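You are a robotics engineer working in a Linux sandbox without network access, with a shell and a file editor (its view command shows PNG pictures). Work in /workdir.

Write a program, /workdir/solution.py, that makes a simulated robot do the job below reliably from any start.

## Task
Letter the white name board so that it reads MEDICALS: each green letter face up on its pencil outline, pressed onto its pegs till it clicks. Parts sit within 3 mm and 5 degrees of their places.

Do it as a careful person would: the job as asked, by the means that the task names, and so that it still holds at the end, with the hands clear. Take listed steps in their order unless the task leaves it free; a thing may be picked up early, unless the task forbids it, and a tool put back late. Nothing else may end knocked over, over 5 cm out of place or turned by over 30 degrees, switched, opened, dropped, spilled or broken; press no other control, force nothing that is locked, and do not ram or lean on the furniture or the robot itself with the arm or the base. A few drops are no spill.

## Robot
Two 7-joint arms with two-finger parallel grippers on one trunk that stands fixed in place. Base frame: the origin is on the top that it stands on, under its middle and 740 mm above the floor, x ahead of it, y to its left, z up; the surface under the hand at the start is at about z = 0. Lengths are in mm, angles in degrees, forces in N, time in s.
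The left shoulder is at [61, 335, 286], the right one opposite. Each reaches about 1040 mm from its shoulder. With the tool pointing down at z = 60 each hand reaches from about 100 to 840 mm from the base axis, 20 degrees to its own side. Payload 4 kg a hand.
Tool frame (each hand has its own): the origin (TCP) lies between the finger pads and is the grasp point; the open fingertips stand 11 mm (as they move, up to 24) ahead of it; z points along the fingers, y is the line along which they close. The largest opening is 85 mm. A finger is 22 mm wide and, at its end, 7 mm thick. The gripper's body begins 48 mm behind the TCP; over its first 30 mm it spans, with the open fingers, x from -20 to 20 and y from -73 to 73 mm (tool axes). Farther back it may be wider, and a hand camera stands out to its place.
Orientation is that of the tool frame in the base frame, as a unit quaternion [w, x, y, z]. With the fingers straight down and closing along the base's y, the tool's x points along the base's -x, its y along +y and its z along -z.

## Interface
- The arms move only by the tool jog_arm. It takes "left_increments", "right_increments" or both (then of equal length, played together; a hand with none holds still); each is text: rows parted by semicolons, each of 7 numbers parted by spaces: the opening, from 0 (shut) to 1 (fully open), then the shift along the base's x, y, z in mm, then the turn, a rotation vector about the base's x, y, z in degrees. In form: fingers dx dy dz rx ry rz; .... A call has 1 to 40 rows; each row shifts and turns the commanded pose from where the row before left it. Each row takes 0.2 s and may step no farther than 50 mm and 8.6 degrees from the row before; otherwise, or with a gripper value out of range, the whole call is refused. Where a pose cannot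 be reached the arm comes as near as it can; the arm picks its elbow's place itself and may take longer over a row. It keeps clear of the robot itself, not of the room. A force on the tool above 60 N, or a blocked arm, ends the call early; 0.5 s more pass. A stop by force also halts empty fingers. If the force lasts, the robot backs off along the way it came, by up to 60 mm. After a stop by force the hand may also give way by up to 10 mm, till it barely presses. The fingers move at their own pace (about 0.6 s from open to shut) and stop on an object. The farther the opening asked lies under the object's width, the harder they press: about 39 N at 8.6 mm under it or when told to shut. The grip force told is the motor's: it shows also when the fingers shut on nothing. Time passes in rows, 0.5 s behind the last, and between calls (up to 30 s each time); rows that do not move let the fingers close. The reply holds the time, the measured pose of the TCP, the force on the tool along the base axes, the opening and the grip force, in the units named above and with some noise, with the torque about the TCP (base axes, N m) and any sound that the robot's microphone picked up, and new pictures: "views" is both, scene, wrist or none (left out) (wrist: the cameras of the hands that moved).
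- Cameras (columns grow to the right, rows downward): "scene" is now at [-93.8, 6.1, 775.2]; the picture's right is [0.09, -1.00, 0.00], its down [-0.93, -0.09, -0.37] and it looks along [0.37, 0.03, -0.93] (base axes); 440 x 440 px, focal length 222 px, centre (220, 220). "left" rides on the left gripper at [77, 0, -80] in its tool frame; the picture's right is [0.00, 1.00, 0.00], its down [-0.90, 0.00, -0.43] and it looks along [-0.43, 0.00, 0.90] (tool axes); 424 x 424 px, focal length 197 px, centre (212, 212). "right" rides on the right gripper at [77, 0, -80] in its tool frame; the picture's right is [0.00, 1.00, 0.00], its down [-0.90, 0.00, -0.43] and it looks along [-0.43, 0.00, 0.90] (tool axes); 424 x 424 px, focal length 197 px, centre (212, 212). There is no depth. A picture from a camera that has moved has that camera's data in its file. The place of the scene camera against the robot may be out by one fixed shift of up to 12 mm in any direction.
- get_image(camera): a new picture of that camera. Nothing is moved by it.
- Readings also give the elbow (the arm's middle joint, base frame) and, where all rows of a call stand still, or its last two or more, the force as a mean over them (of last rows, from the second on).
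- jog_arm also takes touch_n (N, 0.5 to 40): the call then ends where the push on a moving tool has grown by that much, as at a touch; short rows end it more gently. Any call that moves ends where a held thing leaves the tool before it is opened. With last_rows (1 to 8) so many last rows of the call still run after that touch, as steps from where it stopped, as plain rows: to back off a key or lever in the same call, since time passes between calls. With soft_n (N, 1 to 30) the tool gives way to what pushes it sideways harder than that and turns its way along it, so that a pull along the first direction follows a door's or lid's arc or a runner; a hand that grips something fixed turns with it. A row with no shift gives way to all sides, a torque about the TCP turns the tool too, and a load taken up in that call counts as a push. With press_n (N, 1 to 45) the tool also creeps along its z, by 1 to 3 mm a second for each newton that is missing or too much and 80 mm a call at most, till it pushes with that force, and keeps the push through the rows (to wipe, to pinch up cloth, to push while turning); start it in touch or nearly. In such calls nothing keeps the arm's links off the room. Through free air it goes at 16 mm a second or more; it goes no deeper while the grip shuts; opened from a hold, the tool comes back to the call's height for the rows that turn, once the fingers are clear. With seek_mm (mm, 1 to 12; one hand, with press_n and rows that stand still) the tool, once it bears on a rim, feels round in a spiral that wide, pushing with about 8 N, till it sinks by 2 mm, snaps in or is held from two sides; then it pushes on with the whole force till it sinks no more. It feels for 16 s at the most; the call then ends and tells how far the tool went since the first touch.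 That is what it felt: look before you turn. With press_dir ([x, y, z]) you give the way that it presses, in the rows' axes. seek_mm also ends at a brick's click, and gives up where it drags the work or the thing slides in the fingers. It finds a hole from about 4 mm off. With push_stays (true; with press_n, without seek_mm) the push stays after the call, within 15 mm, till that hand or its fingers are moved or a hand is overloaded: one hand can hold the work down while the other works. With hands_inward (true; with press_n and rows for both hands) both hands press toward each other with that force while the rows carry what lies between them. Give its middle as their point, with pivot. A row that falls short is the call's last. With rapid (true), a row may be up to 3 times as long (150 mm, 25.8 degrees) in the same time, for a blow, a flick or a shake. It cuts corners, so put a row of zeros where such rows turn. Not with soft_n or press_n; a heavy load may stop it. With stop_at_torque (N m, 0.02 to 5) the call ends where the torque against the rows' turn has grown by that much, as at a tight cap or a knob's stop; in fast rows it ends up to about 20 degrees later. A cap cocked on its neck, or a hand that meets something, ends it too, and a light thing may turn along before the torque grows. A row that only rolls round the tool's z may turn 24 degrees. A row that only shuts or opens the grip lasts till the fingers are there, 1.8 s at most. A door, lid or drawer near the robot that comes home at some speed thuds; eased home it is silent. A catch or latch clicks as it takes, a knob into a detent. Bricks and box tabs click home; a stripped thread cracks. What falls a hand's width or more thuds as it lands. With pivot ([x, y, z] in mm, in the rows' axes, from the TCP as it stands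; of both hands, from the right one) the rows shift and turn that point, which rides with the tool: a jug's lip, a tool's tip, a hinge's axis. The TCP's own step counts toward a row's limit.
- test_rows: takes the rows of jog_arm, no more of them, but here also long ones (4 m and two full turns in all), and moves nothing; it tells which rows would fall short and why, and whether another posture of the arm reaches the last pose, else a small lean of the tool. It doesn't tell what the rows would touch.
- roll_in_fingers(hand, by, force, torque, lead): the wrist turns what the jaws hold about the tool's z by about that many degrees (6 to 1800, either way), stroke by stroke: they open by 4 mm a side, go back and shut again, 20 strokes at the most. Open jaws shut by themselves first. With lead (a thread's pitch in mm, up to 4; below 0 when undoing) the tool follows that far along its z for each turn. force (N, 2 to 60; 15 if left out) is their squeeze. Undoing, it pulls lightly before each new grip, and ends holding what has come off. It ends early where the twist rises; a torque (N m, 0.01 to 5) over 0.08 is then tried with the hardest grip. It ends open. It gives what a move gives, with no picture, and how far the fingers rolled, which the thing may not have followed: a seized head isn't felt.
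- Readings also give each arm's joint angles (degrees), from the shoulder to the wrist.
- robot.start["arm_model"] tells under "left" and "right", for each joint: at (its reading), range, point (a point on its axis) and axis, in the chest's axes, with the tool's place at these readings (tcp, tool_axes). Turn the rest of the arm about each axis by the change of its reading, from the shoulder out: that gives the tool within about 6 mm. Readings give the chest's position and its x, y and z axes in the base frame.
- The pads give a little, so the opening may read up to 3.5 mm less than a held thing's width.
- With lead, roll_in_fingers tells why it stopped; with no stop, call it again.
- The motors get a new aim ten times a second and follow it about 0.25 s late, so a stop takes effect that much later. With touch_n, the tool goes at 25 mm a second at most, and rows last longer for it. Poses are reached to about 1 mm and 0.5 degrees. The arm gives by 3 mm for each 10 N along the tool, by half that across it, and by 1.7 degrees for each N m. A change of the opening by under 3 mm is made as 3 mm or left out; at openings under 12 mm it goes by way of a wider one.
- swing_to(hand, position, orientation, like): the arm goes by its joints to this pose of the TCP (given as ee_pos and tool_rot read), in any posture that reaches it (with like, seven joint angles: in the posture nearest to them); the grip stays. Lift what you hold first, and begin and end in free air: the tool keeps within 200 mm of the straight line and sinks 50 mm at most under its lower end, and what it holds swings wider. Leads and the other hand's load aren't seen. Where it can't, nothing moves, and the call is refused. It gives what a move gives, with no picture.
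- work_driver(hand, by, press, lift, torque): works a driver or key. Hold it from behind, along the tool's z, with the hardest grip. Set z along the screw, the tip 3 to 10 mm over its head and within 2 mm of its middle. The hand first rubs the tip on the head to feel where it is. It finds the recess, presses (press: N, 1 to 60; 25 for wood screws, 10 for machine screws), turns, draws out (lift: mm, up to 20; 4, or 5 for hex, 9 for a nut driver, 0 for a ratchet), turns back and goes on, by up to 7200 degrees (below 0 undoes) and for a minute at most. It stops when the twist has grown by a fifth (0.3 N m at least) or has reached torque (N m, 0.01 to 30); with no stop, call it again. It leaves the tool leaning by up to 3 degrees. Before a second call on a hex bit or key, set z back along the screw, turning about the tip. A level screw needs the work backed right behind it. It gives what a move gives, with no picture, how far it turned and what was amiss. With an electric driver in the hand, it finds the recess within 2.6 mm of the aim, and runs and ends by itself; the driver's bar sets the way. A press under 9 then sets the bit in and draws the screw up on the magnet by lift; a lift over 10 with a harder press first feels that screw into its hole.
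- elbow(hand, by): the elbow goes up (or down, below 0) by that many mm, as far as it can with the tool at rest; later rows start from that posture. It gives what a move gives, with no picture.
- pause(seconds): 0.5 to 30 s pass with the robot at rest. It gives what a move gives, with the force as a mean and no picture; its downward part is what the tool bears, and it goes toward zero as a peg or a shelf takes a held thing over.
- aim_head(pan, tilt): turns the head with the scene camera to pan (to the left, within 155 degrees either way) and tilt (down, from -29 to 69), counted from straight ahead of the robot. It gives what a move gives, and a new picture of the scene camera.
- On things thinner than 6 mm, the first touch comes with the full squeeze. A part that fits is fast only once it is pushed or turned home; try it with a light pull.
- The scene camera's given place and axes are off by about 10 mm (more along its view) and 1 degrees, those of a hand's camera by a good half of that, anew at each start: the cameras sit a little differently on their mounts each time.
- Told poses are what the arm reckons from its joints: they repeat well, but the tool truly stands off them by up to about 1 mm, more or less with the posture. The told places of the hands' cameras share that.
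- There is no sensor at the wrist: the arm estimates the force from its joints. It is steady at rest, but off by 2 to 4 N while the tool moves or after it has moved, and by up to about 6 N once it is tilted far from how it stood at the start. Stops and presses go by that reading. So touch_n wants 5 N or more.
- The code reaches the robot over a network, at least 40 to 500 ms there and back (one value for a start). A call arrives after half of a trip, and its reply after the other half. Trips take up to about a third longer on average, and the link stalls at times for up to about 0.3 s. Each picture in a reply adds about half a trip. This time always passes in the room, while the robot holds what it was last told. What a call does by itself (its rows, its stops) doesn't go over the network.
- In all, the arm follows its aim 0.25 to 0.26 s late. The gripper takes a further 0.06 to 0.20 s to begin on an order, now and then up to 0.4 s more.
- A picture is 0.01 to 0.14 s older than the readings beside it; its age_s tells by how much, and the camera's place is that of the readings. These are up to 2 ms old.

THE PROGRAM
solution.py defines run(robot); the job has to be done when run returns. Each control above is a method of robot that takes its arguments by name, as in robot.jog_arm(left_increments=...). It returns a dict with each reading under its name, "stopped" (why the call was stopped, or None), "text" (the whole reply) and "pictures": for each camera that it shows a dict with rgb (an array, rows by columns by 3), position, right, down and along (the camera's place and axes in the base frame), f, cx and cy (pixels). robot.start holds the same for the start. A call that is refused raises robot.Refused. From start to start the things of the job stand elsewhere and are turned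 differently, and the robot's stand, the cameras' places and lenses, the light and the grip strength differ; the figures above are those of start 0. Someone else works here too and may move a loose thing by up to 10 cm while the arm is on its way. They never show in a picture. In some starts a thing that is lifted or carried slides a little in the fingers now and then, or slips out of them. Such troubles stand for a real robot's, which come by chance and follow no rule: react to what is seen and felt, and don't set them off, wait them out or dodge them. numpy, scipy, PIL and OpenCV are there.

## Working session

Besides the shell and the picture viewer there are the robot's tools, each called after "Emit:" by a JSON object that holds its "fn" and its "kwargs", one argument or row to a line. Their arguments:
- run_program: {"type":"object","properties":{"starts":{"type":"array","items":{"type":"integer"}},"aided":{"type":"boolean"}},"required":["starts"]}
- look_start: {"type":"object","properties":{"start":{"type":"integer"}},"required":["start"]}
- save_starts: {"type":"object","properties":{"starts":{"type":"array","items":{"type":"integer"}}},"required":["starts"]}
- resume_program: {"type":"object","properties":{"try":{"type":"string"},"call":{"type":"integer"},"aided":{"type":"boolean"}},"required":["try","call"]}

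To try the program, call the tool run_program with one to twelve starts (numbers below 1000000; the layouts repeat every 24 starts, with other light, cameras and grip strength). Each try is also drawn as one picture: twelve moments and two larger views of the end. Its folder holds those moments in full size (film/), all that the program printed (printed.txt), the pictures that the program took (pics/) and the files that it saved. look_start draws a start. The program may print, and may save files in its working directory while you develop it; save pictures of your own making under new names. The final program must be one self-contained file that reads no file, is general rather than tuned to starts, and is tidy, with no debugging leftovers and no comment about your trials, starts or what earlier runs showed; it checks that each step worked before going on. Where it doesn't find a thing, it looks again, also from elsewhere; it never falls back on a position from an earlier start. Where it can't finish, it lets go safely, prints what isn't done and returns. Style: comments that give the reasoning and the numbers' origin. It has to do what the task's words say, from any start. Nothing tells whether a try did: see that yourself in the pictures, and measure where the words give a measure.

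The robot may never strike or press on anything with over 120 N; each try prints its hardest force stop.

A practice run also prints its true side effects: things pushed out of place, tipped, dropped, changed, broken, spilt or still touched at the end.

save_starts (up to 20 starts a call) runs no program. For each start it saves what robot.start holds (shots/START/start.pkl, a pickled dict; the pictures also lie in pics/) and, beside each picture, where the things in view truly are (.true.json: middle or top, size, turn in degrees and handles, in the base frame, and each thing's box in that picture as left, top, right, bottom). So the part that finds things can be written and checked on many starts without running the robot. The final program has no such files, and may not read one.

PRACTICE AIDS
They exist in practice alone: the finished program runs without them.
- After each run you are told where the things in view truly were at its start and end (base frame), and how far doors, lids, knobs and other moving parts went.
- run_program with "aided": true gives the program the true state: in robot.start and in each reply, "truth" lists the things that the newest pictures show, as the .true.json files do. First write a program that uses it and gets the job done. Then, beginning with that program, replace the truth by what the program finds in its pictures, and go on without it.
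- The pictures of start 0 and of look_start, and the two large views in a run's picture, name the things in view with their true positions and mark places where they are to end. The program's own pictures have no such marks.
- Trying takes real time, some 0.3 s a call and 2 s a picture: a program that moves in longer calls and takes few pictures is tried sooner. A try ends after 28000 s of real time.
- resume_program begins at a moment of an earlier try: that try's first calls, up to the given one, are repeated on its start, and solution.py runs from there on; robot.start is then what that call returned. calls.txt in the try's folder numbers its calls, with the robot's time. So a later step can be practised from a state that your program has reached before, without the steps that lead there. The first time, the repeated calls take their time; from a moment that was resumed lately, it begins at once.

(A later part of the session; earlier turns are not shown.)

```bash
cd /workdir; cat dev/src/c_find.py
```

```text
# ---------------------------------------------------------------- finding the board

def table_seen(view, points):
    """Where the blue table shows, among points of which it takes up a good part.

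    Cameras have a colour cast, so the table is its own measure: white and grey things are less
    blue by 0.1 at least. Nearly black or blown-out pixels have no colour to go by.
    """
    blue, grey = view.sample("blue", points), view.sample("grey", points)
    lit = (grey > 40) & (grey < 230)
    return lit & (blue > np.percentile([*blue[lit], 0], 90) - 0.08)


def guess_board(view, middle, span):
    """The board's pose to about 5 mm, within span of middle, or None.

    A model of a white board with red writing along its top, ringed by table, is tried at all
    places and headings. Whatever is dark or out of the picture counts neither for nor against.
    """
    cell, half = 5.0, 55
    steps = np.arange(-span - half * cell, span + half * cell + 1, cell)
    points = grid(middle[0] + steps, middle[1] + steps, BOARD_TOP)
    table = table_seen(view, points)
    light = view.sample("light", points)
    white = ((light > 110) & ~table).astype(np.float32) - table
    red = np.nan_to_num(np.clip(view.sample("red", points) / (light + 20) * 3 - 0.3, 0, 1))
    local = grid(*[np.arange(-half, half + 1) * cell] * 2, 0)
    best = (0.0, None)
    for heading in range(0, 360, 3):
        x, y, _ = np.moveaxis(carry(turn("z", -heading), local), -1, 0)
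        out = np.maximum(np.abs(x) - BOARD_HALF[0], np.abs(y) - BOARD_HALF[1])
        inside, ring = out < 0, (out > 0) & (out < 30)
        writing = (np.abs(x) < 137) & (y > 15) & (y < 48)
        shape = inside / inside.sum() - ring / ring.sum()
        paint = writing / writing.sum() - 2 * (inside & ~writing) / inside.sum()
        score = (cv2.matchTemplate(white, shape.astype(np.float32), cv2.TM_CCORR) / 2
                 + cv2.matchTemplate(red, paint.astype(np.float32), cv2.TM_CCORR))
        _, top, _, (column, row) = cv2.minMaxLoc(score)
        if top > best[0]:
            best = (top, shift(*points[row + half, column + half]) @ turn("z", heading))
    return best[1] if best[0] > 0.6 else None


def fit_board(view, pose, marks):
    """The board as this picture shows it, or None if its markings aren't near the given pose."""

    def near(start):
        return fit(view, start, marks, (3, 3, 2, 0.4, 0.4, 1, 0.1), (5, 3, 2))

    best = near(pose)
    if min(best.share_x, best.share_y) < 0.7 or norm(step_between(pose, best.pose)[:3]) > 3:
        # Only the border is far enough from other lines for a wide search, though the board's dark
        # side can pass for it. With its ends out of the picture it says nothing about the place
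        # along the board. Hence several starts are tried, first across the board and then along it.
        pose = max((fit(view, pose @ shift(0, y), [BAND], (8, 8, 6, 1, 1, 2, 0.01), (14, 8, 4))
                    for y in (0, -12, 12)), key=lambda found: found.share).pose
        best = max([best] + [near(pose @ shift(x)) for x in range(-21, 22, 7)],
                   key=lambda found: found.firm_x * (found.share_y > 0.5))
    return best.pose if best.share_x > 0.55 and best.share_y > 0.5 and best.firm_x > 20 else None


def calibrate(views, poses, marks):
    """The camera's mount and the board's pose from views of it, each with its own fitted pose.

    The board lies level at a known height. Seen from several headings and places, only the true
    mount makes it stand still. Also returns the largest disagreement in mm that is left.
    """
    traces = [[trace(view, pose, m, 2) for m in marks] for view, pose in zip(views, poses)]
    start = level(poses[0], BOARD_TOP)

    def errors(x):
        for view in views:
            view.mount = nudge(x[:6])
        board = start @ nudge((x[6], x[7], 0, 0, 0, x[8]))
        return [misses(view, board, t) for view, t in zip(views, traces)]

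    spread = np.array((10, 10, 10, 2, 2, 2, 20, 20, 3), float)
    x = least_squares(lambda x: np.r_[np.concatenate(errors(x * spread)), x], np.zeros(9),
                      loss="soft_l1").x * spread
    x = solve(lambda x: np.concatenate(errors(x)), spread, x)
    worst = max(np.percentile(np.abs(e), 80) for e in errors(x))
    return nudge(x[:6]), start @ nudge((x[6], x[7], 0, 0, 0, x[8])), worst


def level(pose, z):
    return shift(*pose[:2, 3], z) @ turn("z", bearing(pose[:, 0]))


def learn_writing(views, poses):
    """Marks on the edges of the board's red writing, which no letter ever covers."""
    cell = 0.5
    points = grid(np.arange(-200, 200, cell), np.arange(10, 56, cell), 0)
    total = weights = 1e-9
    for view, pose in zip(views, poses):
        spots = carry(pose, points)
        light = view.sample("light", spots)
        # Near views count most; fingers in the way are dark.
        weight = (light > 70) * (200 / norm(spots - view.camera[:3, 3], axis=-1)) ** 6
        total = total + weight * np.nan_to_num(view.sample("red", spots))
        weights = weights + weight
    red = cv2.GaussianBlur(total / weights, (0, 0), 1.0)
    edge = (np.percentile(red, 97) + np.percentile(red, 30)) / 2
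    down, right = np.gradient(red, cell)
    slope = np.hypot(right, down) + 1e-9
    away = (red - edge) / slope
    rows, columns = np.nonzero((np.abs(away) < cell / 2) & (slope > 0.3 * edge))
    rows, columns = rows[::5], columns[::5]
    normals = at_height(-np.stack([right, down], -1) / slope[..., None], 0)[rows, columns]
    return Marks(points[rows, columns] + normals * away[rows, columns, None], normals, "red", 0.0)


# ---------------------------------------------------------------- finding the letters

CELL = 2.0   # of the rectified pictures in which letters are read
SHAPES = [name for name in OUTLINES if name != "I"]
KEYS = [(name, heading) for name in SHAPES for heading in range(0, 360, 6)]


def stencil(name, heading):
    """A letter's face on 40 x 40 cells, with zero mean and unit length, for correlation."""
    fine = np.zeros((320, 320), np.uint8)
    rings = [carry(turn("z", heading), at_height(ring, 0))[:, :2] for ring in OUTLINES[name]]
    cv2.fillPoly(fine, [np.round(ring * 8 / CELL + 159.5).astype(np.int32) for ring in rings], 255)
    face = cv2.resize(fine, (40, 40), interpolation=cv2.INTER_AREA).ravel().astype(np.float32)
    return (face - face.mean()) / norm(face - face.mean())


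STENCILS = np.array([stencil(*key) for key in KEYS])
RING = np.array([carry(turn("z", angle), (34, 0, THICK / 2)) for angle in range(0, 360, 15)])


def green_mask(view, points, board):
    """Which points of a level grid look as green as a letter."""
    green = np.nan_to_num(view.sample("green", points))
    mask = (green > 6) & (green > 0.16 * view.sample("grey", points))
    # Yellow passes that test, and so do the board's own sides.
    mask &= view.sample("red", points) < 0
    return mask & ((off_board(board, view.onto(points, 0)) > 3) | (off_board(board, points) < -10))


def patches(mask, points):
    """The points of each patch in a grid's mask that is about as large as a letter, or a few."""
    cell = norm(points[0, 1] - points[0, 0])
    # 5 mm drops the board's border (3 mm) and keeps the letters' strokes (11 mm).
    size = int(5 / cell) + 1
    mask = cv2.morphologyEx(mask.astype(np.uint8), cv2.MORPH_OPEN, np.ones((size, size)))
    count, labels, stats, _ = cv2.connectedComponentsWithStats(mask)
    return [points[labels == k] for k in range(1, count)
            if 250 < stats[k, cv2.CC_STAT_AREA] * cell ** 2 < 9000]


def box_round(points):
    """The frame of the smallest rectangle round level points, y along it; its width and length."""
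    middle, size, angle = cv2.minAreaRect(points[:, :2].astype(np.float32))
    frame = shift(*middle, points[0, 2]) @ turn("z", angle if size[0] < size[1] else angle + 90)
    return frame, min(size), max(size)


def green_spots(view, board):
    """The middles of the green patches that a hand camera is near enough to read."""
    eye = view.camera[:3, 3]
    steps = np.arange(-330, 331, CELL)
    ahead = view.onto(eye + view.camera[:3, 2], THICK)
    points = grid(ahead[0] + steps, ahead[1] + steps, THICK)
    spots = []
    for patch in patches(green_mask(view, points, board), points):
        spots.append(patch.mean(0))
        frame, _, length = box_round(patch)
        # A long patch may be two letters that touch.
        if length > 80:
            spots += list(carry(frame, [(0, side * (length / 2 - 26), 0) for side in (-1, 1)]))
    # Beyond 450 mm a stroke is under 5 pixels wide; at a flat angle the sides hide the gaps.
    return [spot for spot in spots if norm(spot - eye) < min(450, 2 * (eye[2] - THICK))]


def off_board(board, points):
    """How far points lie outside the board's outline; below 0 inside."""
    return (np.abs(carry(inv(board), points)[..., :2]) - BOARD_HALF).max(-1)


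def match_letters(view, plane):
    """For each shape its likeness and best pose, its back on a plane near that plane's origin."""
    steps = (np.arange(60) - 29.5) * CELL
    green = np.nan_to_num(view.sample("green", carry(plane, grid(steps, steps, THICK))))
    # Faces are more than twice as green as the letters' sides.
    face = np.clip(green / max(np.percentile(green[15:45, 15:45], 93), 10), 0.3, 0.7)
    windows = np.lib.stride_tricks.sliding_window_view(face, (40, 40)).reshape(-1, 1600)
    windows = windows - windows.mean(1, keepdims=True)
    likeness = windows @ STENCILS.T / (norm(windows, axis=1, keepdims=True) + 1e-3)
    matches = []
    for name in SHAPES:
        own = likeness * [key[0] == name for key in KEYS]
        window, k = np.unravel_index(own.argmax(), own.shape)
        row, column = divmod(window, 21)
        pose = shift((column - 10) * CELL, (row - 10) * CELL) @ turn("z", KEYS[k][1])
        matches.append((own.max(), name, plane @ pose))
    return sorted(matches, key=lambda match: -match[0])


FLAT = (3, 3, 0.7, 0.3, 0.3, 4, 0.2)   # expected errors of a letter that lies on the table
ASKEW = (3, 3, 4, 6, 6, 4, 0.2)        # of one that may lean on something
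HELD = (2, 1, 1.5, 0.7, 2, 1.5, 0.3)   # of one that may have slid between the pads
STILL = (0.01,) * 6 + (0.3,)           # and of one that hasn't


def fit_lying(view, name, pose):
    """How much of a loose letter's outline shows near a pose, and its exact pose if most does."""
    base = BOARD_TOP if pose[2, 3] > BOARD_TOP / 2 else 0.0
    # At the highest it lies on another letter. A larger ring, like a roll of tape, would fit as a
    # C that floats above that.
    highest = base + THICK + 4
    flat = fit(view, pose, [FACES[name]], FLAT, (5, 3, 2, 2))
    if flat.share < 0.85:
        askew = fit(view, pose, [FACES[name]], ASKEW, (5, 3, 2, 2))
        if askew.share > max(flat.share + 0.1, 0.75) and -5 < askew.pose[2, 3] < highest:
            return askew.share, askew.pose
    if flat.share < 0.7 or not -10 < flat.pose[2, 3] < highest:
        return flat.share, None
    if flat.pose[2, 3] > base + 3.5 or lean(flat.pose) > 5:
        return flat.share, flat.pose
    # It lies flat, so its height is known better than the picture tells it.
    face = view.onto(carry(flat.pose, (0, 0, THICK)), base + THICK)
    return flat.share, shift(*face[:2], base) @ turn("z", bearing(flat.pose[:, 0]))


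def find_bar(view, plane, share):
    """The rough frame of a bar like the I at a plane's origin, or None.

    What has that share of the green at the origin belongs to the bar. The frame stands under the
    top's far edge, with x across the bar and toward the camera.
    """
    steps = np.arange(-50.0, 51)
    points = carry(plane, grid(steps, steps, 14))
    green = cv2.GaussianBlur(np.nan_to_num(view.sample("green", points)), (0, 0), 1.0)
    grey = np.nanmedian(view.sample("grey", points[15:-15, 15:-15]))
    floor = max(min(share * np.median(green[47:54, 47:54]), 0.4 * grey), 4)
    labels = cv2.connectedComponents((green > floor).astype(np.uint8))[1]
    if not labels[50, 50]:
        return None
    cells = grid(steps, steps, 0)[labels == labels[50, 50]]
    bar, width, length = box_round(cells)
    if not (48 < length < 72 and 10 < width < 38 and len(cells) > 0.78 * width * length):
        return None
    bar = plane @ bar
    if carry(inv(bar), view.camera[:3, 3])[0] < 0:
        bar = bar @ turn("z", 180)
    eye = carry(inv(bar), view.camera[:3, 3] - (0, 0, 14))
    slant = np.abs(eye[:2]) / eye[2]
    if width > 22 + THICK * slant[0] or length > 60 + THICK * slant[1]:
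        return None
    # The edges far from the camera are those of the top; the near ones may belong to the sides.
    return bar @ shift(-width / 2, np.sign(eye[1]) * (27.5 - length / 2))


def bar_section(view, bar):
    """The width of the bar's top, which is the I's face or one of its sides, and where it begins."""
    starts = np.arange(-8, 8, 0.25)

    def step(layer, x, z):
        before, after = (view.sample(layer, carry(bar, grid(starts + x + side, np.arange(-20, 21), z)))
                         for side in (-0.7, 0.7))
        return np.nan_to_num(after - before).mean(0)

    def edge(x, z, greener):
        """The logarithm lets a faint edge between top and side count beside the strong outer ones."""
        green = step("green", x, z)
        green = np.clip(greener * green, 0, None) if greener else np.abs(green)
        return np.log(np.abs(step("luma", x, z)) + 2 * green + 3)

    options = []
    for wide, high in ((BAR_WIDE, THICK), (THICK, BAR_WIDE)):
        score = edge(0, high, 1) + edge(wide, high, 0) + edge(wide, 0, -1)
        options.append((score.max(), wide, starts[score.argmax()]))
    log("section", round(options[0][0] - options[1][0], 2))
    return max(options)[1:]


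def shows_holes(view, name, pose):
    """Whether the two peg holes show, with the letter in this pose."""
    steps, dark = np.arange(-7, 7.1, 0.5), 0
    for x, y in HOLES[name]:
        luma = view.sample("luma", carry(pose, grid(x + steps, y + steps, 0)))
        luma = cv2.blur(np.nan_to_num(luma), (5, 5))
        # Shade may fall across a letter, so a spot is compared with those 4.5 mm (9 cells) from it.
        beside = np.min([luma[:-18, 9:-9], luma[18:, 9:-9], luma[9:-9, :-18], luma[9:-9, 18:]], 0)
        dark += (beside - luma[9:-9, 9:-9]) / (beside + 10) / 2
    log("holes", name, round(dark.max(), 2))
    # Holes are darker by a third at least; grain makes up to 0.07.
    return dark.max() > 0.14


def read_bar(view, plane, former):
    """The pose of the I, on whichever side it lies, if the patch at the plane's origin is a bar.

    Where the picture can't tell to which side the face of a lying I looks, a former pose decides.
    """
    # A side has a third of the face's green; but so may a glow on the table or a thing nearby.
    bars = (find_bar(view, plane, share) for share in (0.25, 0.55))
    bar = next((bar for bar in bars if bar is not None), None)
    if bar is None:
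        return None
    wide, start = bar_section(view, bar)
    middle = bar @ shift(start + wide / 2)
    if wide == BAR_WIDE:
        down = middle @ FACE_DOWN
        return down if shows_holes(view, "I", down) else fit_lying(view, "I", middle)[1]
    toward, away = middle @ LYING, middle @ turn("z", 180) @ LYING
    eye = carry(inv(middle), view.camera[:3, 3])
    if shows_holes(view, "I", away):
        return away
    # The near side has to be some 6 pixels high for its holes to show for certain.
    certain = BAR_WIDE * (eye[0] - THICK / 2) / (eye @ eye) * view.focal > 6
    return toward if certain or former is None or former[:3, 2] @ bar[:3, 0] > 0 else away


def read_patch(view, plane, former):
    """The name and pose of the letter that lies on a plane at its origin, or twice None."""
    pose = read_bar(view, plane, former)
    if pose is not None:
        return "I", pose
    # With glare on it an E can look like an L, so the outlines decide among the likeliest three.
    fits = [(*fit_lying(view, name, pose), name)
            for likeness, name, pose in match_letters(view, plane)[:3] if likeness > 0.5]
    _, pose, name = max(fits, key=lambda found: found[0], default=(0, None, None))
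    if pose is None:
        return None, None
    down = pose @ FACE_DOWN @ turn("z", 180 if name in "EDC" else 0)
    if name not in "LS" and shows_holes(view, name.upper(), down):
        return name.upper(), down
    return (name, pose) if name in WORD else (None, None)


def read_letters(view, board, seated, known):
    """The poses of the loose letters that a hand camera's picture shows well."""
    # Letters that are accounted for are blanked, or one that has fallen against them would merge.
    view, found = view.without(seated), {}
    for spot in green_spots(view, board):
        # A letter that has slipped from the fingers may lie on the board, askew on its pegs.
        raised = view.onto(spot, BOARD_TOP + THICK)
        planes = [shift(*spot[:2], 0)] if off_board(board, spot) > 0 else []
        if off_board(board, raised) < 15:
            planes.append(shift(*raised[:2], BOARD_TOP))
        for plane in planes:
            name, pose = read_patch(view, plane, known.get("I"))
            # A part of a letter can pass for another letter, so a ring round it has to show.
            if name and name not in seated and view.clear(middle_of(pose) + RING).all():
                found[name] = pose
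                view = view.without({name: pose})
                break
    return found


def middle_of(pose):
    return carry(pose, (0, 0, THICK / 2))


def face_apart(one, other):
    """The distance between the middles of a letter's face in two poses."""
    return norm(carry(one, (0, 0, THICK)) - carry(other, (0, 0, THICK)))


def lies_at(view, name, place):
    """Whether a picture shows a letter within 2 mm and 3 degrees of its place on the board."""
    # One picture tells little about depth and lean, so they are taken to be right unless it objects.
    found = fit(view, place, [FACES[name]], (0.5, 0.5, 0.3, 0.1, 0.1, 0.7, 0.2), (3, 2))
    log("lies", name, round(found.share, 2), step_between(place, found.pose))
    return (found.share > 0.7 and face_apart(place, found.pose) < 2
            and norm(step_between(place, found.pose)[3:]) < 3)


def find_hold(view, name, tool, hold, seated):
    """The tool's pose in the frame of the letter that it holds, or None if that has slid far."""
    letter = tool @ inv(hold)
    points, normals = FACES[name][:2]
    x, y, _ = np.abs(carry(inv(hold), points)).T
    # The pads give, and hide 0.7 mm of the edges that they touch.
    pinched = (x < 12) & (y > y[x < 12].max(initial=0) - 0.8)
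    points = points - 0.7 * normals * pinched[:, None]
    # An edge shows against the letter's own side, but not against the face of another letter.
    own = view.covered({name: letter}, np.linspace(0, THICK, 9))
    view.layers["behind"] = view.covered(seated, [THICK]) * (1 - own)
    shows = view.sample("behind", carry(letter, points + 2 * normals)[None])[0] == 0
    # In this frame the pads let the letter slide along x and z, and turn about y.
    frame = shift(*hold[:2, 3]) @ turn("z", bearing(hold[:, 1]) + 90)
    expected = letter @ frame
    free = shows & ~pinched
    if free.sum() < 20:
        return None
    # A picture tells the depth poorly, so the letter is taken not to have moved if that fits, or
    # else by little. The pinched edges lie in shade and mislead; they count only for a real slide.
    for used, spread, reaches, needed, most in ((free, STILL, (2, 2), 0.85, 1),
                                                (free, HELD, (5, 3, 3, 2, 2), 0.7, 2.5),
                                                (shows, HELD, (5, 3, 3, 2, 2), 0.83, np.inf)):
        marks = Marks(carry(inv(frame), points[used]), normals[used] @ frame[:3, :3], "green", 0.0)
        found = fit(view, expected, [marks], spread, reaches, faint=True)
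        log("hand", name, "%.2f %.2f %.2f" % (found.share, found.share_x, shows.mean()), step_between(np.eye(4), inv(letter @ frame) @ found.pose))
        if found.share > needed and found.share_x > 0.8 and norm(step_between(expected, found.pose)) < most:
            return frame @ inv(found.pose) @ tool
    return None


# ---------------------------------------------------------------- the room

class Room:
    """A map of where any picture has shown bare table, and of the distances to everything else."""

    CELL = 10.0
    POINTS = grid(np.arange(-200, 1300, CELL), np.arange(-1000, 1200, CELL), 0)

    def __init__(self):
        self.seen = np.zeros(self.POINTS.shape[:2], np.uint8)
        self.certain = self.seen.copy()   # table even if the camera's told pose is off
        self.maps = {}

    def distances(self, mask):
        return self.CELL * cv2.distanceTransform(mask, cv2.DIST_L2, 5)

    def note(self, view, board):
        eye = view.camera[:3, 3]
        far = norm(self.POINTS - eye, axis=-1)
        shown = table_seen(view, self.POINTS) & (far < 2.3 * eye[2])
        if view.on_hand:
            # The fingers, in the lower half of the picture, have a blue sheen.
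            shown &= view.pixels(self.POINTS)[..., 1] < view.centre[1]
        shown = cv2.medianBlur(shown.astype(np.uint8), 3)
        self.seen |= shown
        self.certain |= self.distances(shown) > view.doubt * far ** 2 / eye[2]
        # Only the largest piece is the table; a window may be blue as well.
        _, labels, stats, _ = cv2.connectedComponentsWithStats(self.seen, connectivity=4)
        bare = (labels == 1 + np.argmax([*stats[1:, cv2.CC_STAT_AREA], 0])).astype(np.uint8)
        if not (bare & self.certain).any():
            return
        table = cv2.fillConvexPoly(0 * bare, cv2.convexHull(cv2.findNonZero(bare & self.certain)), 1)
        # The small things on the table are under 50 mm high. What is over 170 mm across both ways,
        # other than the board, may be a wall or stand tall.
        taken = 1 - bare
        if board is not None:
            taken[off_board(board, self.POINTS) < 25] = 0
        tall = cv2.morphologyEx(taken, cv2.MORPH_OPEN, np.ones((17, 17)))
        for name, free in (("low", bare & self.certain), ("tall", table & ~tall), ("edge", table)):
            self.maps[name] = self.distances(free) - self.distances(1 - free)

    def vacate(self, point):
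        """A letter has been taken from here, so the table that it hid is bare."""
        for mask in (self.seen, self.certain):
            mask[norm((self.POINTS - point)[..., :2], axis=-1) < 45] = 1

    def gap(self, name, points):
        """Distance to the nearest "low" thing, "tall" thing or table "edge"; below 0 beyond it."""
        where = np.round((np.asarray(points)[..., :2] - self.POINTS[0, 0, :2]) / self.CELL)
        where = np.clip(where.astype(int), 0, np.subtract(self.seen.shape[::-1], 1))
        return self.maps[name][where[..., 1], where[..., 0]]
```

```bash
cd /workdir; cat dev/src/d_arm.py dev/src/e_grips.py
```

```text
# ---------------------------------------------------------------- the arms

class Trouble(Exception):
    """A step didn't work; the job lets go safely, looks again and plans anew."""


SHOULDER = np.array([60.0, 330.0, 286.0])   # the left one; the right arm is the mirror image
UPPER_ARM, FOREARM, HAND = 420.8, 314.4, 309.5   # from the arm model; HAND is wrist to TCP
EYE, SIGHT = np.array([77.0, 0, -80]), np.array([-0.43, 0, 0.903])   # hand camera, in tool axes
FULL_OPENING = 85.0
TRAVEL_HEIGHT = 95.0   # of the TCP: the fingertips and a held letter then clear 50 mm high things
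DETOUR_HEIGHT = TRAVEL_HEIGHT + 60   # a swing sinks by 50 mm at most
# Balls that fill the hand, in tool axes with their radii: knuckles, camera, body and wrist.
BALLS = np.array([(0, 50, -58, 23), (0, -50, -58, 23), (75, 30, -90, 20), (75, -30, -90, 20),
                  (0, 0, -120, 42), (0, 0, -200, 46), (0, 0, -305, 50)], float)
# The two arms' feet and the mast, as upright columns: x, y, radius, height.
COLUMNS = np.array([(60, 330, 52, 350), (60, -330, 52, 350), (0, 0, 40, 800)], float)


def ramp(value, fine, bad):
    """A cost that is 0 up to fine, 1 at bad, and grows on with the square."""
    return np.clip((value - fine) / (bad - fine), 0, None) ** 2


def tip_ahead(opening):
    """How far the fingertips stand ahead of the TCP: 24 mm when shut, 11 mm when fully open."""
    return 24 - 13 * (opening / FULL_OPENING) ** 2.8


class Link:
    """The calls to the robot, with a note of the sounds that their replies report."""

    def __init__(self, robot):
        self.robot = robot
        self.clicked = self.popped = False

    def call(self, control, **arguments):
        reply = getattr(self.robot, control)(**arguments)
        heard = str(reply.get("heard"))
        self.clicked |= "snap" in heard or "click" in heard
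        self.popped |= "pop" in heard
        return reply


class Arm:
    def __init__(self, link, hand, room):
        self.link, self.hand, self.room = link, hand, room
        self.mirror = np.array([1.0, 1.0 if hand == "left" else -1.0, 1.0])
        self.shoulder = SHOULDER * self.mirror
        self.reply = link.robot.start
        # Each move ends about 0.4 mm off, anew, so steps are reckoned from the commanded pose.
        self.aimed = self.pose
        self.opening = FULL_OPENING
        self.mount = None   # of its camera, till that is calibrated
        self.overview = None   # its picture from the parking place
        self.parked = False
        self.shunned = []   # poses at which something went wrong, each with a cost

    @property
    def pose(self):
        pose = shift(*self.reply[self.hand + "_ee_pos"])
        pose[:3, :3] = Rotation.from_quat(np.roll(self.reply[self.hand + "_tool_rot"], -1)).as_matrix()
        return pose

    @property
    def calibrated(self):
        return self.mount is not None

    @property
    def width(self):
        return self.reply[self.hand + "_grip_width"]

    @property
    def push(self):
        """The upward force on the tool."""
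        return self.reply[self.hand + "_contact_force"][2]

    def forward(self, q):
        """The tool's pose at these joint angles."""
        flip = np.diag([*self.mirror, 1.0])
        return (flip @ shift(*SHOULDER) @ turn("z", -q[0]) @ turn("y", q[1]) @ shift(z=UPPER_ARM)
                @ turn("z", q[2]) @ turn("y", q[3]) @ shift(z=FOREARM) @ turn("z", q[4])
                @ turn("y", q[5]) @ shift(z=HAND) @ turn("z", q[6] + 180) @ flip)

    def joints(self, pose):
        """The joint angles for a pose with the elbow straight up, or None if out of reach.

        An elbow over the line from shoulder to wrist stays away from the walls and the mast.
        """
        x_axis, _, z_axis, tcp = pose[:3].T * self.mirror
        wrist = tcp - HAND * z_axis - SHOULDER
        span = norm(wrist)
        if not UPPER_ARM - FOREARM < span < UPPER_ARM + FOREARM:
            return None
        at_shoulder = np.arccos((UPPER_ARM ** 2 + span ** 2 - FOREARM ** 2) / (2 * UPPER_ARM * span))
        at_wrist = np.arccos((FOREARM ** 2 + span ** 2 - UPPER_ARM ** 2) / (2 * FOREARM * span))
        q1 = -bearing(wrist)
        q2 = np.degrees(np.arccos(wrist[2] / span) - at_shoulder)
        q4 = np.degrees(at_shoulder + at_wrist)
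        forearm = (turn("z", -q1) @ turn("y", q2 + q4))[:3, :3]
        q5, q6 = bearing(z_axis @ forearm), np.degrees(np.arccos(np.clip(z_axis @ forearm[:, 2], -1, 1)))
        if abs(q5) > 100:
            q5, q6 = wrap(q5 + 180), -q6
        q7 = bearing(-x_axis @ forearm @ (turn("z", q5) @ turn("y", q6))[:3, :3])
        return np.array([q1, q2, 0.0, q4, q5, q6, q7])

    def crowding(self, pose):
        """The cost of the hand's nearness to the robot's own parts and to things in the room."""
        centres, radii = carry(pose, BALLS[:, :3]), BALLS[:, 3]
        bottoms = centres[:, 2] - radii
        apart = norm(centres[:, None, :2] - COLUMNS[:, :2], axis=-1) - radii[:, None] - COLUMNS[:, 2]
        own = np.maximum(apart, bottoms[:, None] - COLUMNS[:, 3]).min()
        if own < 5 or bottoms.min() < 10:
            return np.inf
        tall = np.where(bottoms < 300, self.room.gap("tall", centres), self.room.gap("edge", centres))
        low = np.where(bottoms < 50, self.room.gap("low", centres) - radii, np.inf)
        # Touching a wall costs more than any detour; but the map may have gaps, so it isn't ruled out.
        return (ramp(own, 40, 10) + min(ramp((tall - radii).min(), 24, 15), 30)
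                + min(ramp(low.min(), 10, -15), 3))

    def strain(self, pose):
        """How awkward a pose is for this arm: about 0 if easy, some units if tight, or infinite."""
        q = self.joints(pose)
        # The limits are 175 for the turning joints, 145 for the elbow and 117 for the wrist's bend.
        if q is None or abs(q[0]) > 150 or not 14 < q[3] < 143 or abs(q[5]) > 112 or abs(q[6]) > 162:
            return np.inf
        across = -pose[1, 3] * self.mirror[1]
        # A trace of 2.95 is a turn of 13 degrees between two poses.
        again = sum(cost for other, cost in self.shunned if norm((other - pose)[:2, 3]) < 30
                    and (other * pose)[:3, :3].sum() > 2.95)
        return (ramp(abs(q[6]), 60, 150) + ramp(q[3], 128, 141) + ramp(q[3], 45, 20)
                + ramp(abs(q[4]), 30, 90) + ramp(across, 0, 200) + self.crowding(pose) + again)

    def shun(self, pose, cost):
        """Make poses like this one dearer, so that the next attempt is apt to go another way."""
        self.shunned.append((pose, cost))

    def jog(self, rows, **options):
        """Play rows of shifts and turns. Returns why the move was stopped, if it was."""
        text = ";".join(" ".join(f"{value:.3f}" for value in (self.opening / FULL_OPENING, *row))
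                        for row in rows)
        self.reply = self.link.call("jog_arm", **{self.hand + "_increments": text}, **options)
        self.parked = False
        step = nudge(np.sum(rows, 0))
        self.aimed = self.aimed.copy()
        self.aimed[:3, :3] = step[:3, :3] @ self.aimed[:3, :3]
        self.aimed[:3, 3] += step[:3, 3]
        if self.reply["stopped"] or "press_n" in options:
            self.aimed = self.pose
        return self.reply["stopped"]

    def go(self, target, pace=25.0, **options):
        """Go straight to a pose, at pace mm a row."""
        step = step_between(self.aimed, target)
        count = int(np.clip(np.ceil(max(norm(step[:3]) / pace, norm(step[3:]) / 6)), 1, 39))
        return self.jog([step / count] * count + [np.zeros(6)], **options)

    def reach(self, target, pace=25.0, **options):
        stopped = self.go(target, pace, **options)
        missed = step_between(self.pose, target)
        if stopped or norm(missed[:3]) > 4 or norm(missed[3:]) > 3:
            self.fall_short(target, 3)

    def fall_short(self, target, cost):
        self.aimed = self.pose
        # A move also ends where a held letter slips out, which isn't the place's fault.
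        if "left the tool" in str(self.reply["stopped"]):
            raise Trouble(f"the {self.hand} hand lost its letter")
        self.shun(target, cost)
        raise Trouble(f"the {self.hand} hand didn't get where it was sent")

    def rise(self, height=TRAVEL_HEIGHT):
        # A move ends early where a held letter slips out, so one may not do.
        for _ in range(3):
            if self.pose[2, 3] < height - 5:
                self.go(shift(z=height - self.pose[2, 3]) @ self.pose, pace=15)
                self.aimed = self.aimed if abs(self.pose[2, 3] - height) < 5 else self.pose

    def fingers(self, opening):
        self.opening = float(np.clip(opening, 0, FULL_OPENING))
        self.jog(np.zeros((4, 6)))

    def press(self):
        """Push down till the click, then take the push off. Returns the force that it came to.

        A step adds about 5 N. Push fits take 30 N at most, and the last millimetre of the way; if
        the tool sinks farther, the letter slides in the fingers.
        """
        floor = self.pose[2, 3] - 2.5
        for _ in range(12):
            if self.link.clicked or self.push > 40 or self.pose[2, 3] < floor:
                break
            self.jog([(0, 0, -1, 0, 0, 0)] * 2 + [np.zeros(6)] * 2)
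            log("   press", round(self.pose[2, 3] - floor - 2.5, 1), self.reply[self.hand + "_contact_force"], self.link.clicked)
        hardest = self.push
        self.go(self.pose, pace=5)
        return hardest

    def swing_cost(self, start, end):
        """The worst of a swing, in which all joints turn evenly from one set of angles to another."""
        poses = [self.forward(start + part * (end - start)) for part in np.linspace(0, 1, 9)]
        path = np.array([pose[:3, 3] for pose in poses])
        # The robot takes another way if the tool would sink by 50 mm or bow out by 200 mm.
        floor = max(min(path[0, 2], path[-1, 2]) - 30, TRAVEL_HEIGHT - 10)
        bow = norm(path - np.linspace(path[0], path[-1], 9), axis=1).max()
        return (max(map(self.crowding, poses[1:-1])) + ramp(floor - path[1:-1, 2].min(), 0, 10)
                + ramp(bow, 150, 190))

    def swing(self, joints, target):
        """Go by the joints to a pose in free air. Tells whether the robot took the order."""
        try:
            self.reply = self.link.call(
                "swing_to", hand=self.hand, position=target[:3, 3].tolist(), like=joints.tolist(),
                orientation=np.roll(Rotation.from_matrix(target[:3, :3]).as_quat(), 1).tolist())
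        except self.link.robot.Refused:
            return False
        self.parked, self.aimed = False, target
        return True

    def travel(self, target, lifted=False):
        """Swing to a pose, by way of roomier postures if the direct path is tight or refused."""
        goal = self.joints(target)
        if goal is None:
            self.shun(target, 8)
            raise Trouble(f"the {self.hand} arm doesn't reach there")
        self.rise(DETOUR_HEIGHT if lifted else TRAVEL_HEIGHT)
        for left in (3, 2, 1, 0):
            here = np.array(self.reply[self.hand + "_joint angles"])
            direct = self.swing_cost(here, goal)
            fine = max(self.crowding(self.pose), self.crowding(target)) + 0.3 + 2 * (not left)
            detour, stop = (0, None) if direct < fine else self.halfway(here, goal)
            if stop is not None: log("via", self.hand, round(direct, 2), round(detour, 2), round(fine, 2), stop - (here + goal) / 2)
            if min(direct, detour) > fine + 0.7 and not lifted:
                # Every way is tight or sags, so the swing is made higher up.
                self.travel(shift(z=max(DETOUR_HEIGHT - target[2, 3], 0)) @ target, lifted=True)
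                return self.reach(target)
            if direct < max(fine, detour + 0.2) and self.swing(goal, target):
                if self.reply["stopped"]:
                    break
                return
            if stop is None:
                stop = self.halfway(here, goal)[1]
            if not left or not self.swing(stop, self.forward(stop)) or self.reply["stopped"]:
                break
        self.fall_short(target, 8)

    def halfway(self, start, end):
        """The roomiest posture about halfway between two others, and the cost of going by it."""
        options = []
        for around, back, bend in itertools.product((0, -20, 20), (0, -6, -12, -24), (0, -20, 20)):
            # The wrist's bend makes up for shoulder and elbow, so that the hand keeps its lean.
            change = np.array((around, back, 0, bend, 0, -back - bend, 0))
            q = (start + end) / 2 + change
            if 10 < q[3] < 143 and abs(q[5]) < 112:
                cost = max(self.swing_cost(start, q), self.swing_cost(q, end),
                           self.crowding(self.forward(q)))
                options.append((cost + norm(change) / 150, q))
        return min(options, key=lambda option: option[0])

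    def park(self):
        """High up and straight ahead of the shoulder, or as near to that as is over the table.

        The tilt lets the camera see out to the table's far edge.
        """
        if not self.parked:
            poses = [shift(*self.shoulder[:2]) @ turn("z", around) @ shift(360, 0, 470)
                     @ pointing(0, 12) for around in sorted(range(-60, 61, 5), key=abs)]
            self.travel(max(poses, key=lambda pose: min(self.room.gap("edge", pose[:3, 3]), 130)))
            self.parked = True

    def look(self):
        return View(self.link.call("get_image", camera=self.hand), self.hand, self.mount)


# ---------------------------------------------------------------- grips

# The point of a letter between the pads, the camera's heading there, the width between the pads,
# and the cost of pressing the letter home in this grip (infinite: only fit for moving it about).
Grip = namedtuple("Grip", "x y heading width pressing")

# Across its height a letter is gripped where its top and bottom edges face each other, as near
# as can be to the middle between its two pegs. The fingers then stay out of the row of letters.
GRIP_X = {"M": 18, "E": -2, "D": -7, "I": 0, "C": 2.5, "A": -9, "L": -9, "S": 0}


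def grips_of(name):
    grips = [Grip(GRIP_X[name], 0, heading, 54, 2 if name == "M" else 0) for heading in (0, 180)]
    if name == "M":
        # Its notches leave only the stems to grip that way, far from the middle. By its sides it
        # is held squarely, but a finger then needs the room that the E will take.
        grips += [Grip(0, 0, heading, 52, 0) for heading in (90, 270)]
    for heading in range(15, 180, 15):
        u, v, _ = carry(turn("z", -heading), FACES[name].points).T
        for middle in sorted(range(-12, 13, 2), key=abs):
            under, beside = np.abs(u - middle) < 8, np.abs(u - middle) < 18
            low, high = v[beside].min(), v[beside].max()
            touches = u[under & (v < low + 0.5)], u[under & (v > high - 0.5)]
            # The two pads have to touch nearly opposite each other, or the letter twists out.
            if all(map(len, touches)) and max(map(min, touches)) - min(map(max, touches)) < 7:
                x, y, _ = carry(turn("z", heading), (middle, (low + high) / 2, 0))
                grips += [Grip(x, y, heading + flip, high - low, np.inf) for flip in (0, 180)]
                break
    return grips


GRIPS = {name: grips_of(name) for name in WORD}
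# The camera keeps 30 mm off the table down to a tilt of -38, the gripper's body up to 62.
PRESS_TILTS = (0, 10, 20, -10, -20)
TILTS = PRESS_TILTS + (-30, -38, 32, 44, 54, 62)
SLACK = 11.0   # by which the fingers are opened wider than a letter
PRESS_OPENING = 35.0


def hold_for(grip, tilt, clearance):
    """The tool's pose in a letter's frame, with its fingertips that far above the letter's back."""
    sin, cos = np.sin(np.radians(tilt)), np.cos(np.radians(tilt))
    # A finger is 22 mm wide; tilted, it meets the letter with a corner that lies ahead of the TCP.
    height = clearance + tip_ahead(grip.width) * cos + 11 * abs(sin)
    return (shift(grip.x, grip.y, height) @ turn("z", grip.heading) @ shift(-9 * sin)
            @ pointing(0, tilt))


def grips_at_rest(name, rolls):
    """A letter's grips as seen from above, when it is that many quarter turns from face up."""
    if rolls == 1:
        # By its ends. On its edge, a letter other than the I is 35 to 61 mm long.
        return [Grip(0, 0, heading, 54 if name == "I" else 62, np.inf) for heading in (0, 180)]
    if rolls == 2:
        return [grip._replace(x=-grip.x, heading=180 - grip.heading) for grip in GRIPS[name]]
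    return GRIPS[name]


# A letter on its side is gripped at a tilt of -30 and set down, a quarter turn later, at 60.
# The TCP lies where a corner of the fingertips stays 2 mm above the table both times.
ROLL_HOLD = shift(-18.6, 0, 21.7) @ pointing(0, 60)
# A letter that lies face down is gripped at -38 and let go just over the table at 84, as low as
# the gripper's body allows. It is then 32 degrees past upright, and tips onto its back.
TIPPING = shift(z=42) @ pointing(0, 84)


def turnings(name, rolls):
    """The ways to turn a letter face up: the grip, the hold, and its pose when it is let go."""
    if rolls == 1:
        yield grips_at_rest(name, 1)[0], ROLL_HOLD, UPRIGHT
    if rolls == 2:
        for grip in grips_at_rest(name, 2):
            hold = inv(FACE_DOWN) @ hold_for(grip, -38, 3.0)
            yield grip, hold, TIPPING @ inv(hold)


# Seat is the letter's place on the board, or None if it is to be set down, in the resting pose.
Plan = namedtuple("Plan", "cost arm name grip hold seat resting")


def seats_of(name):
    """A letter's place in the board's frame; the I and the S are the same upside down."""
    return [place_of(name) @ turn("z", flip) for flip in ((0, 180) if name in "IS" else (0,))]
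```

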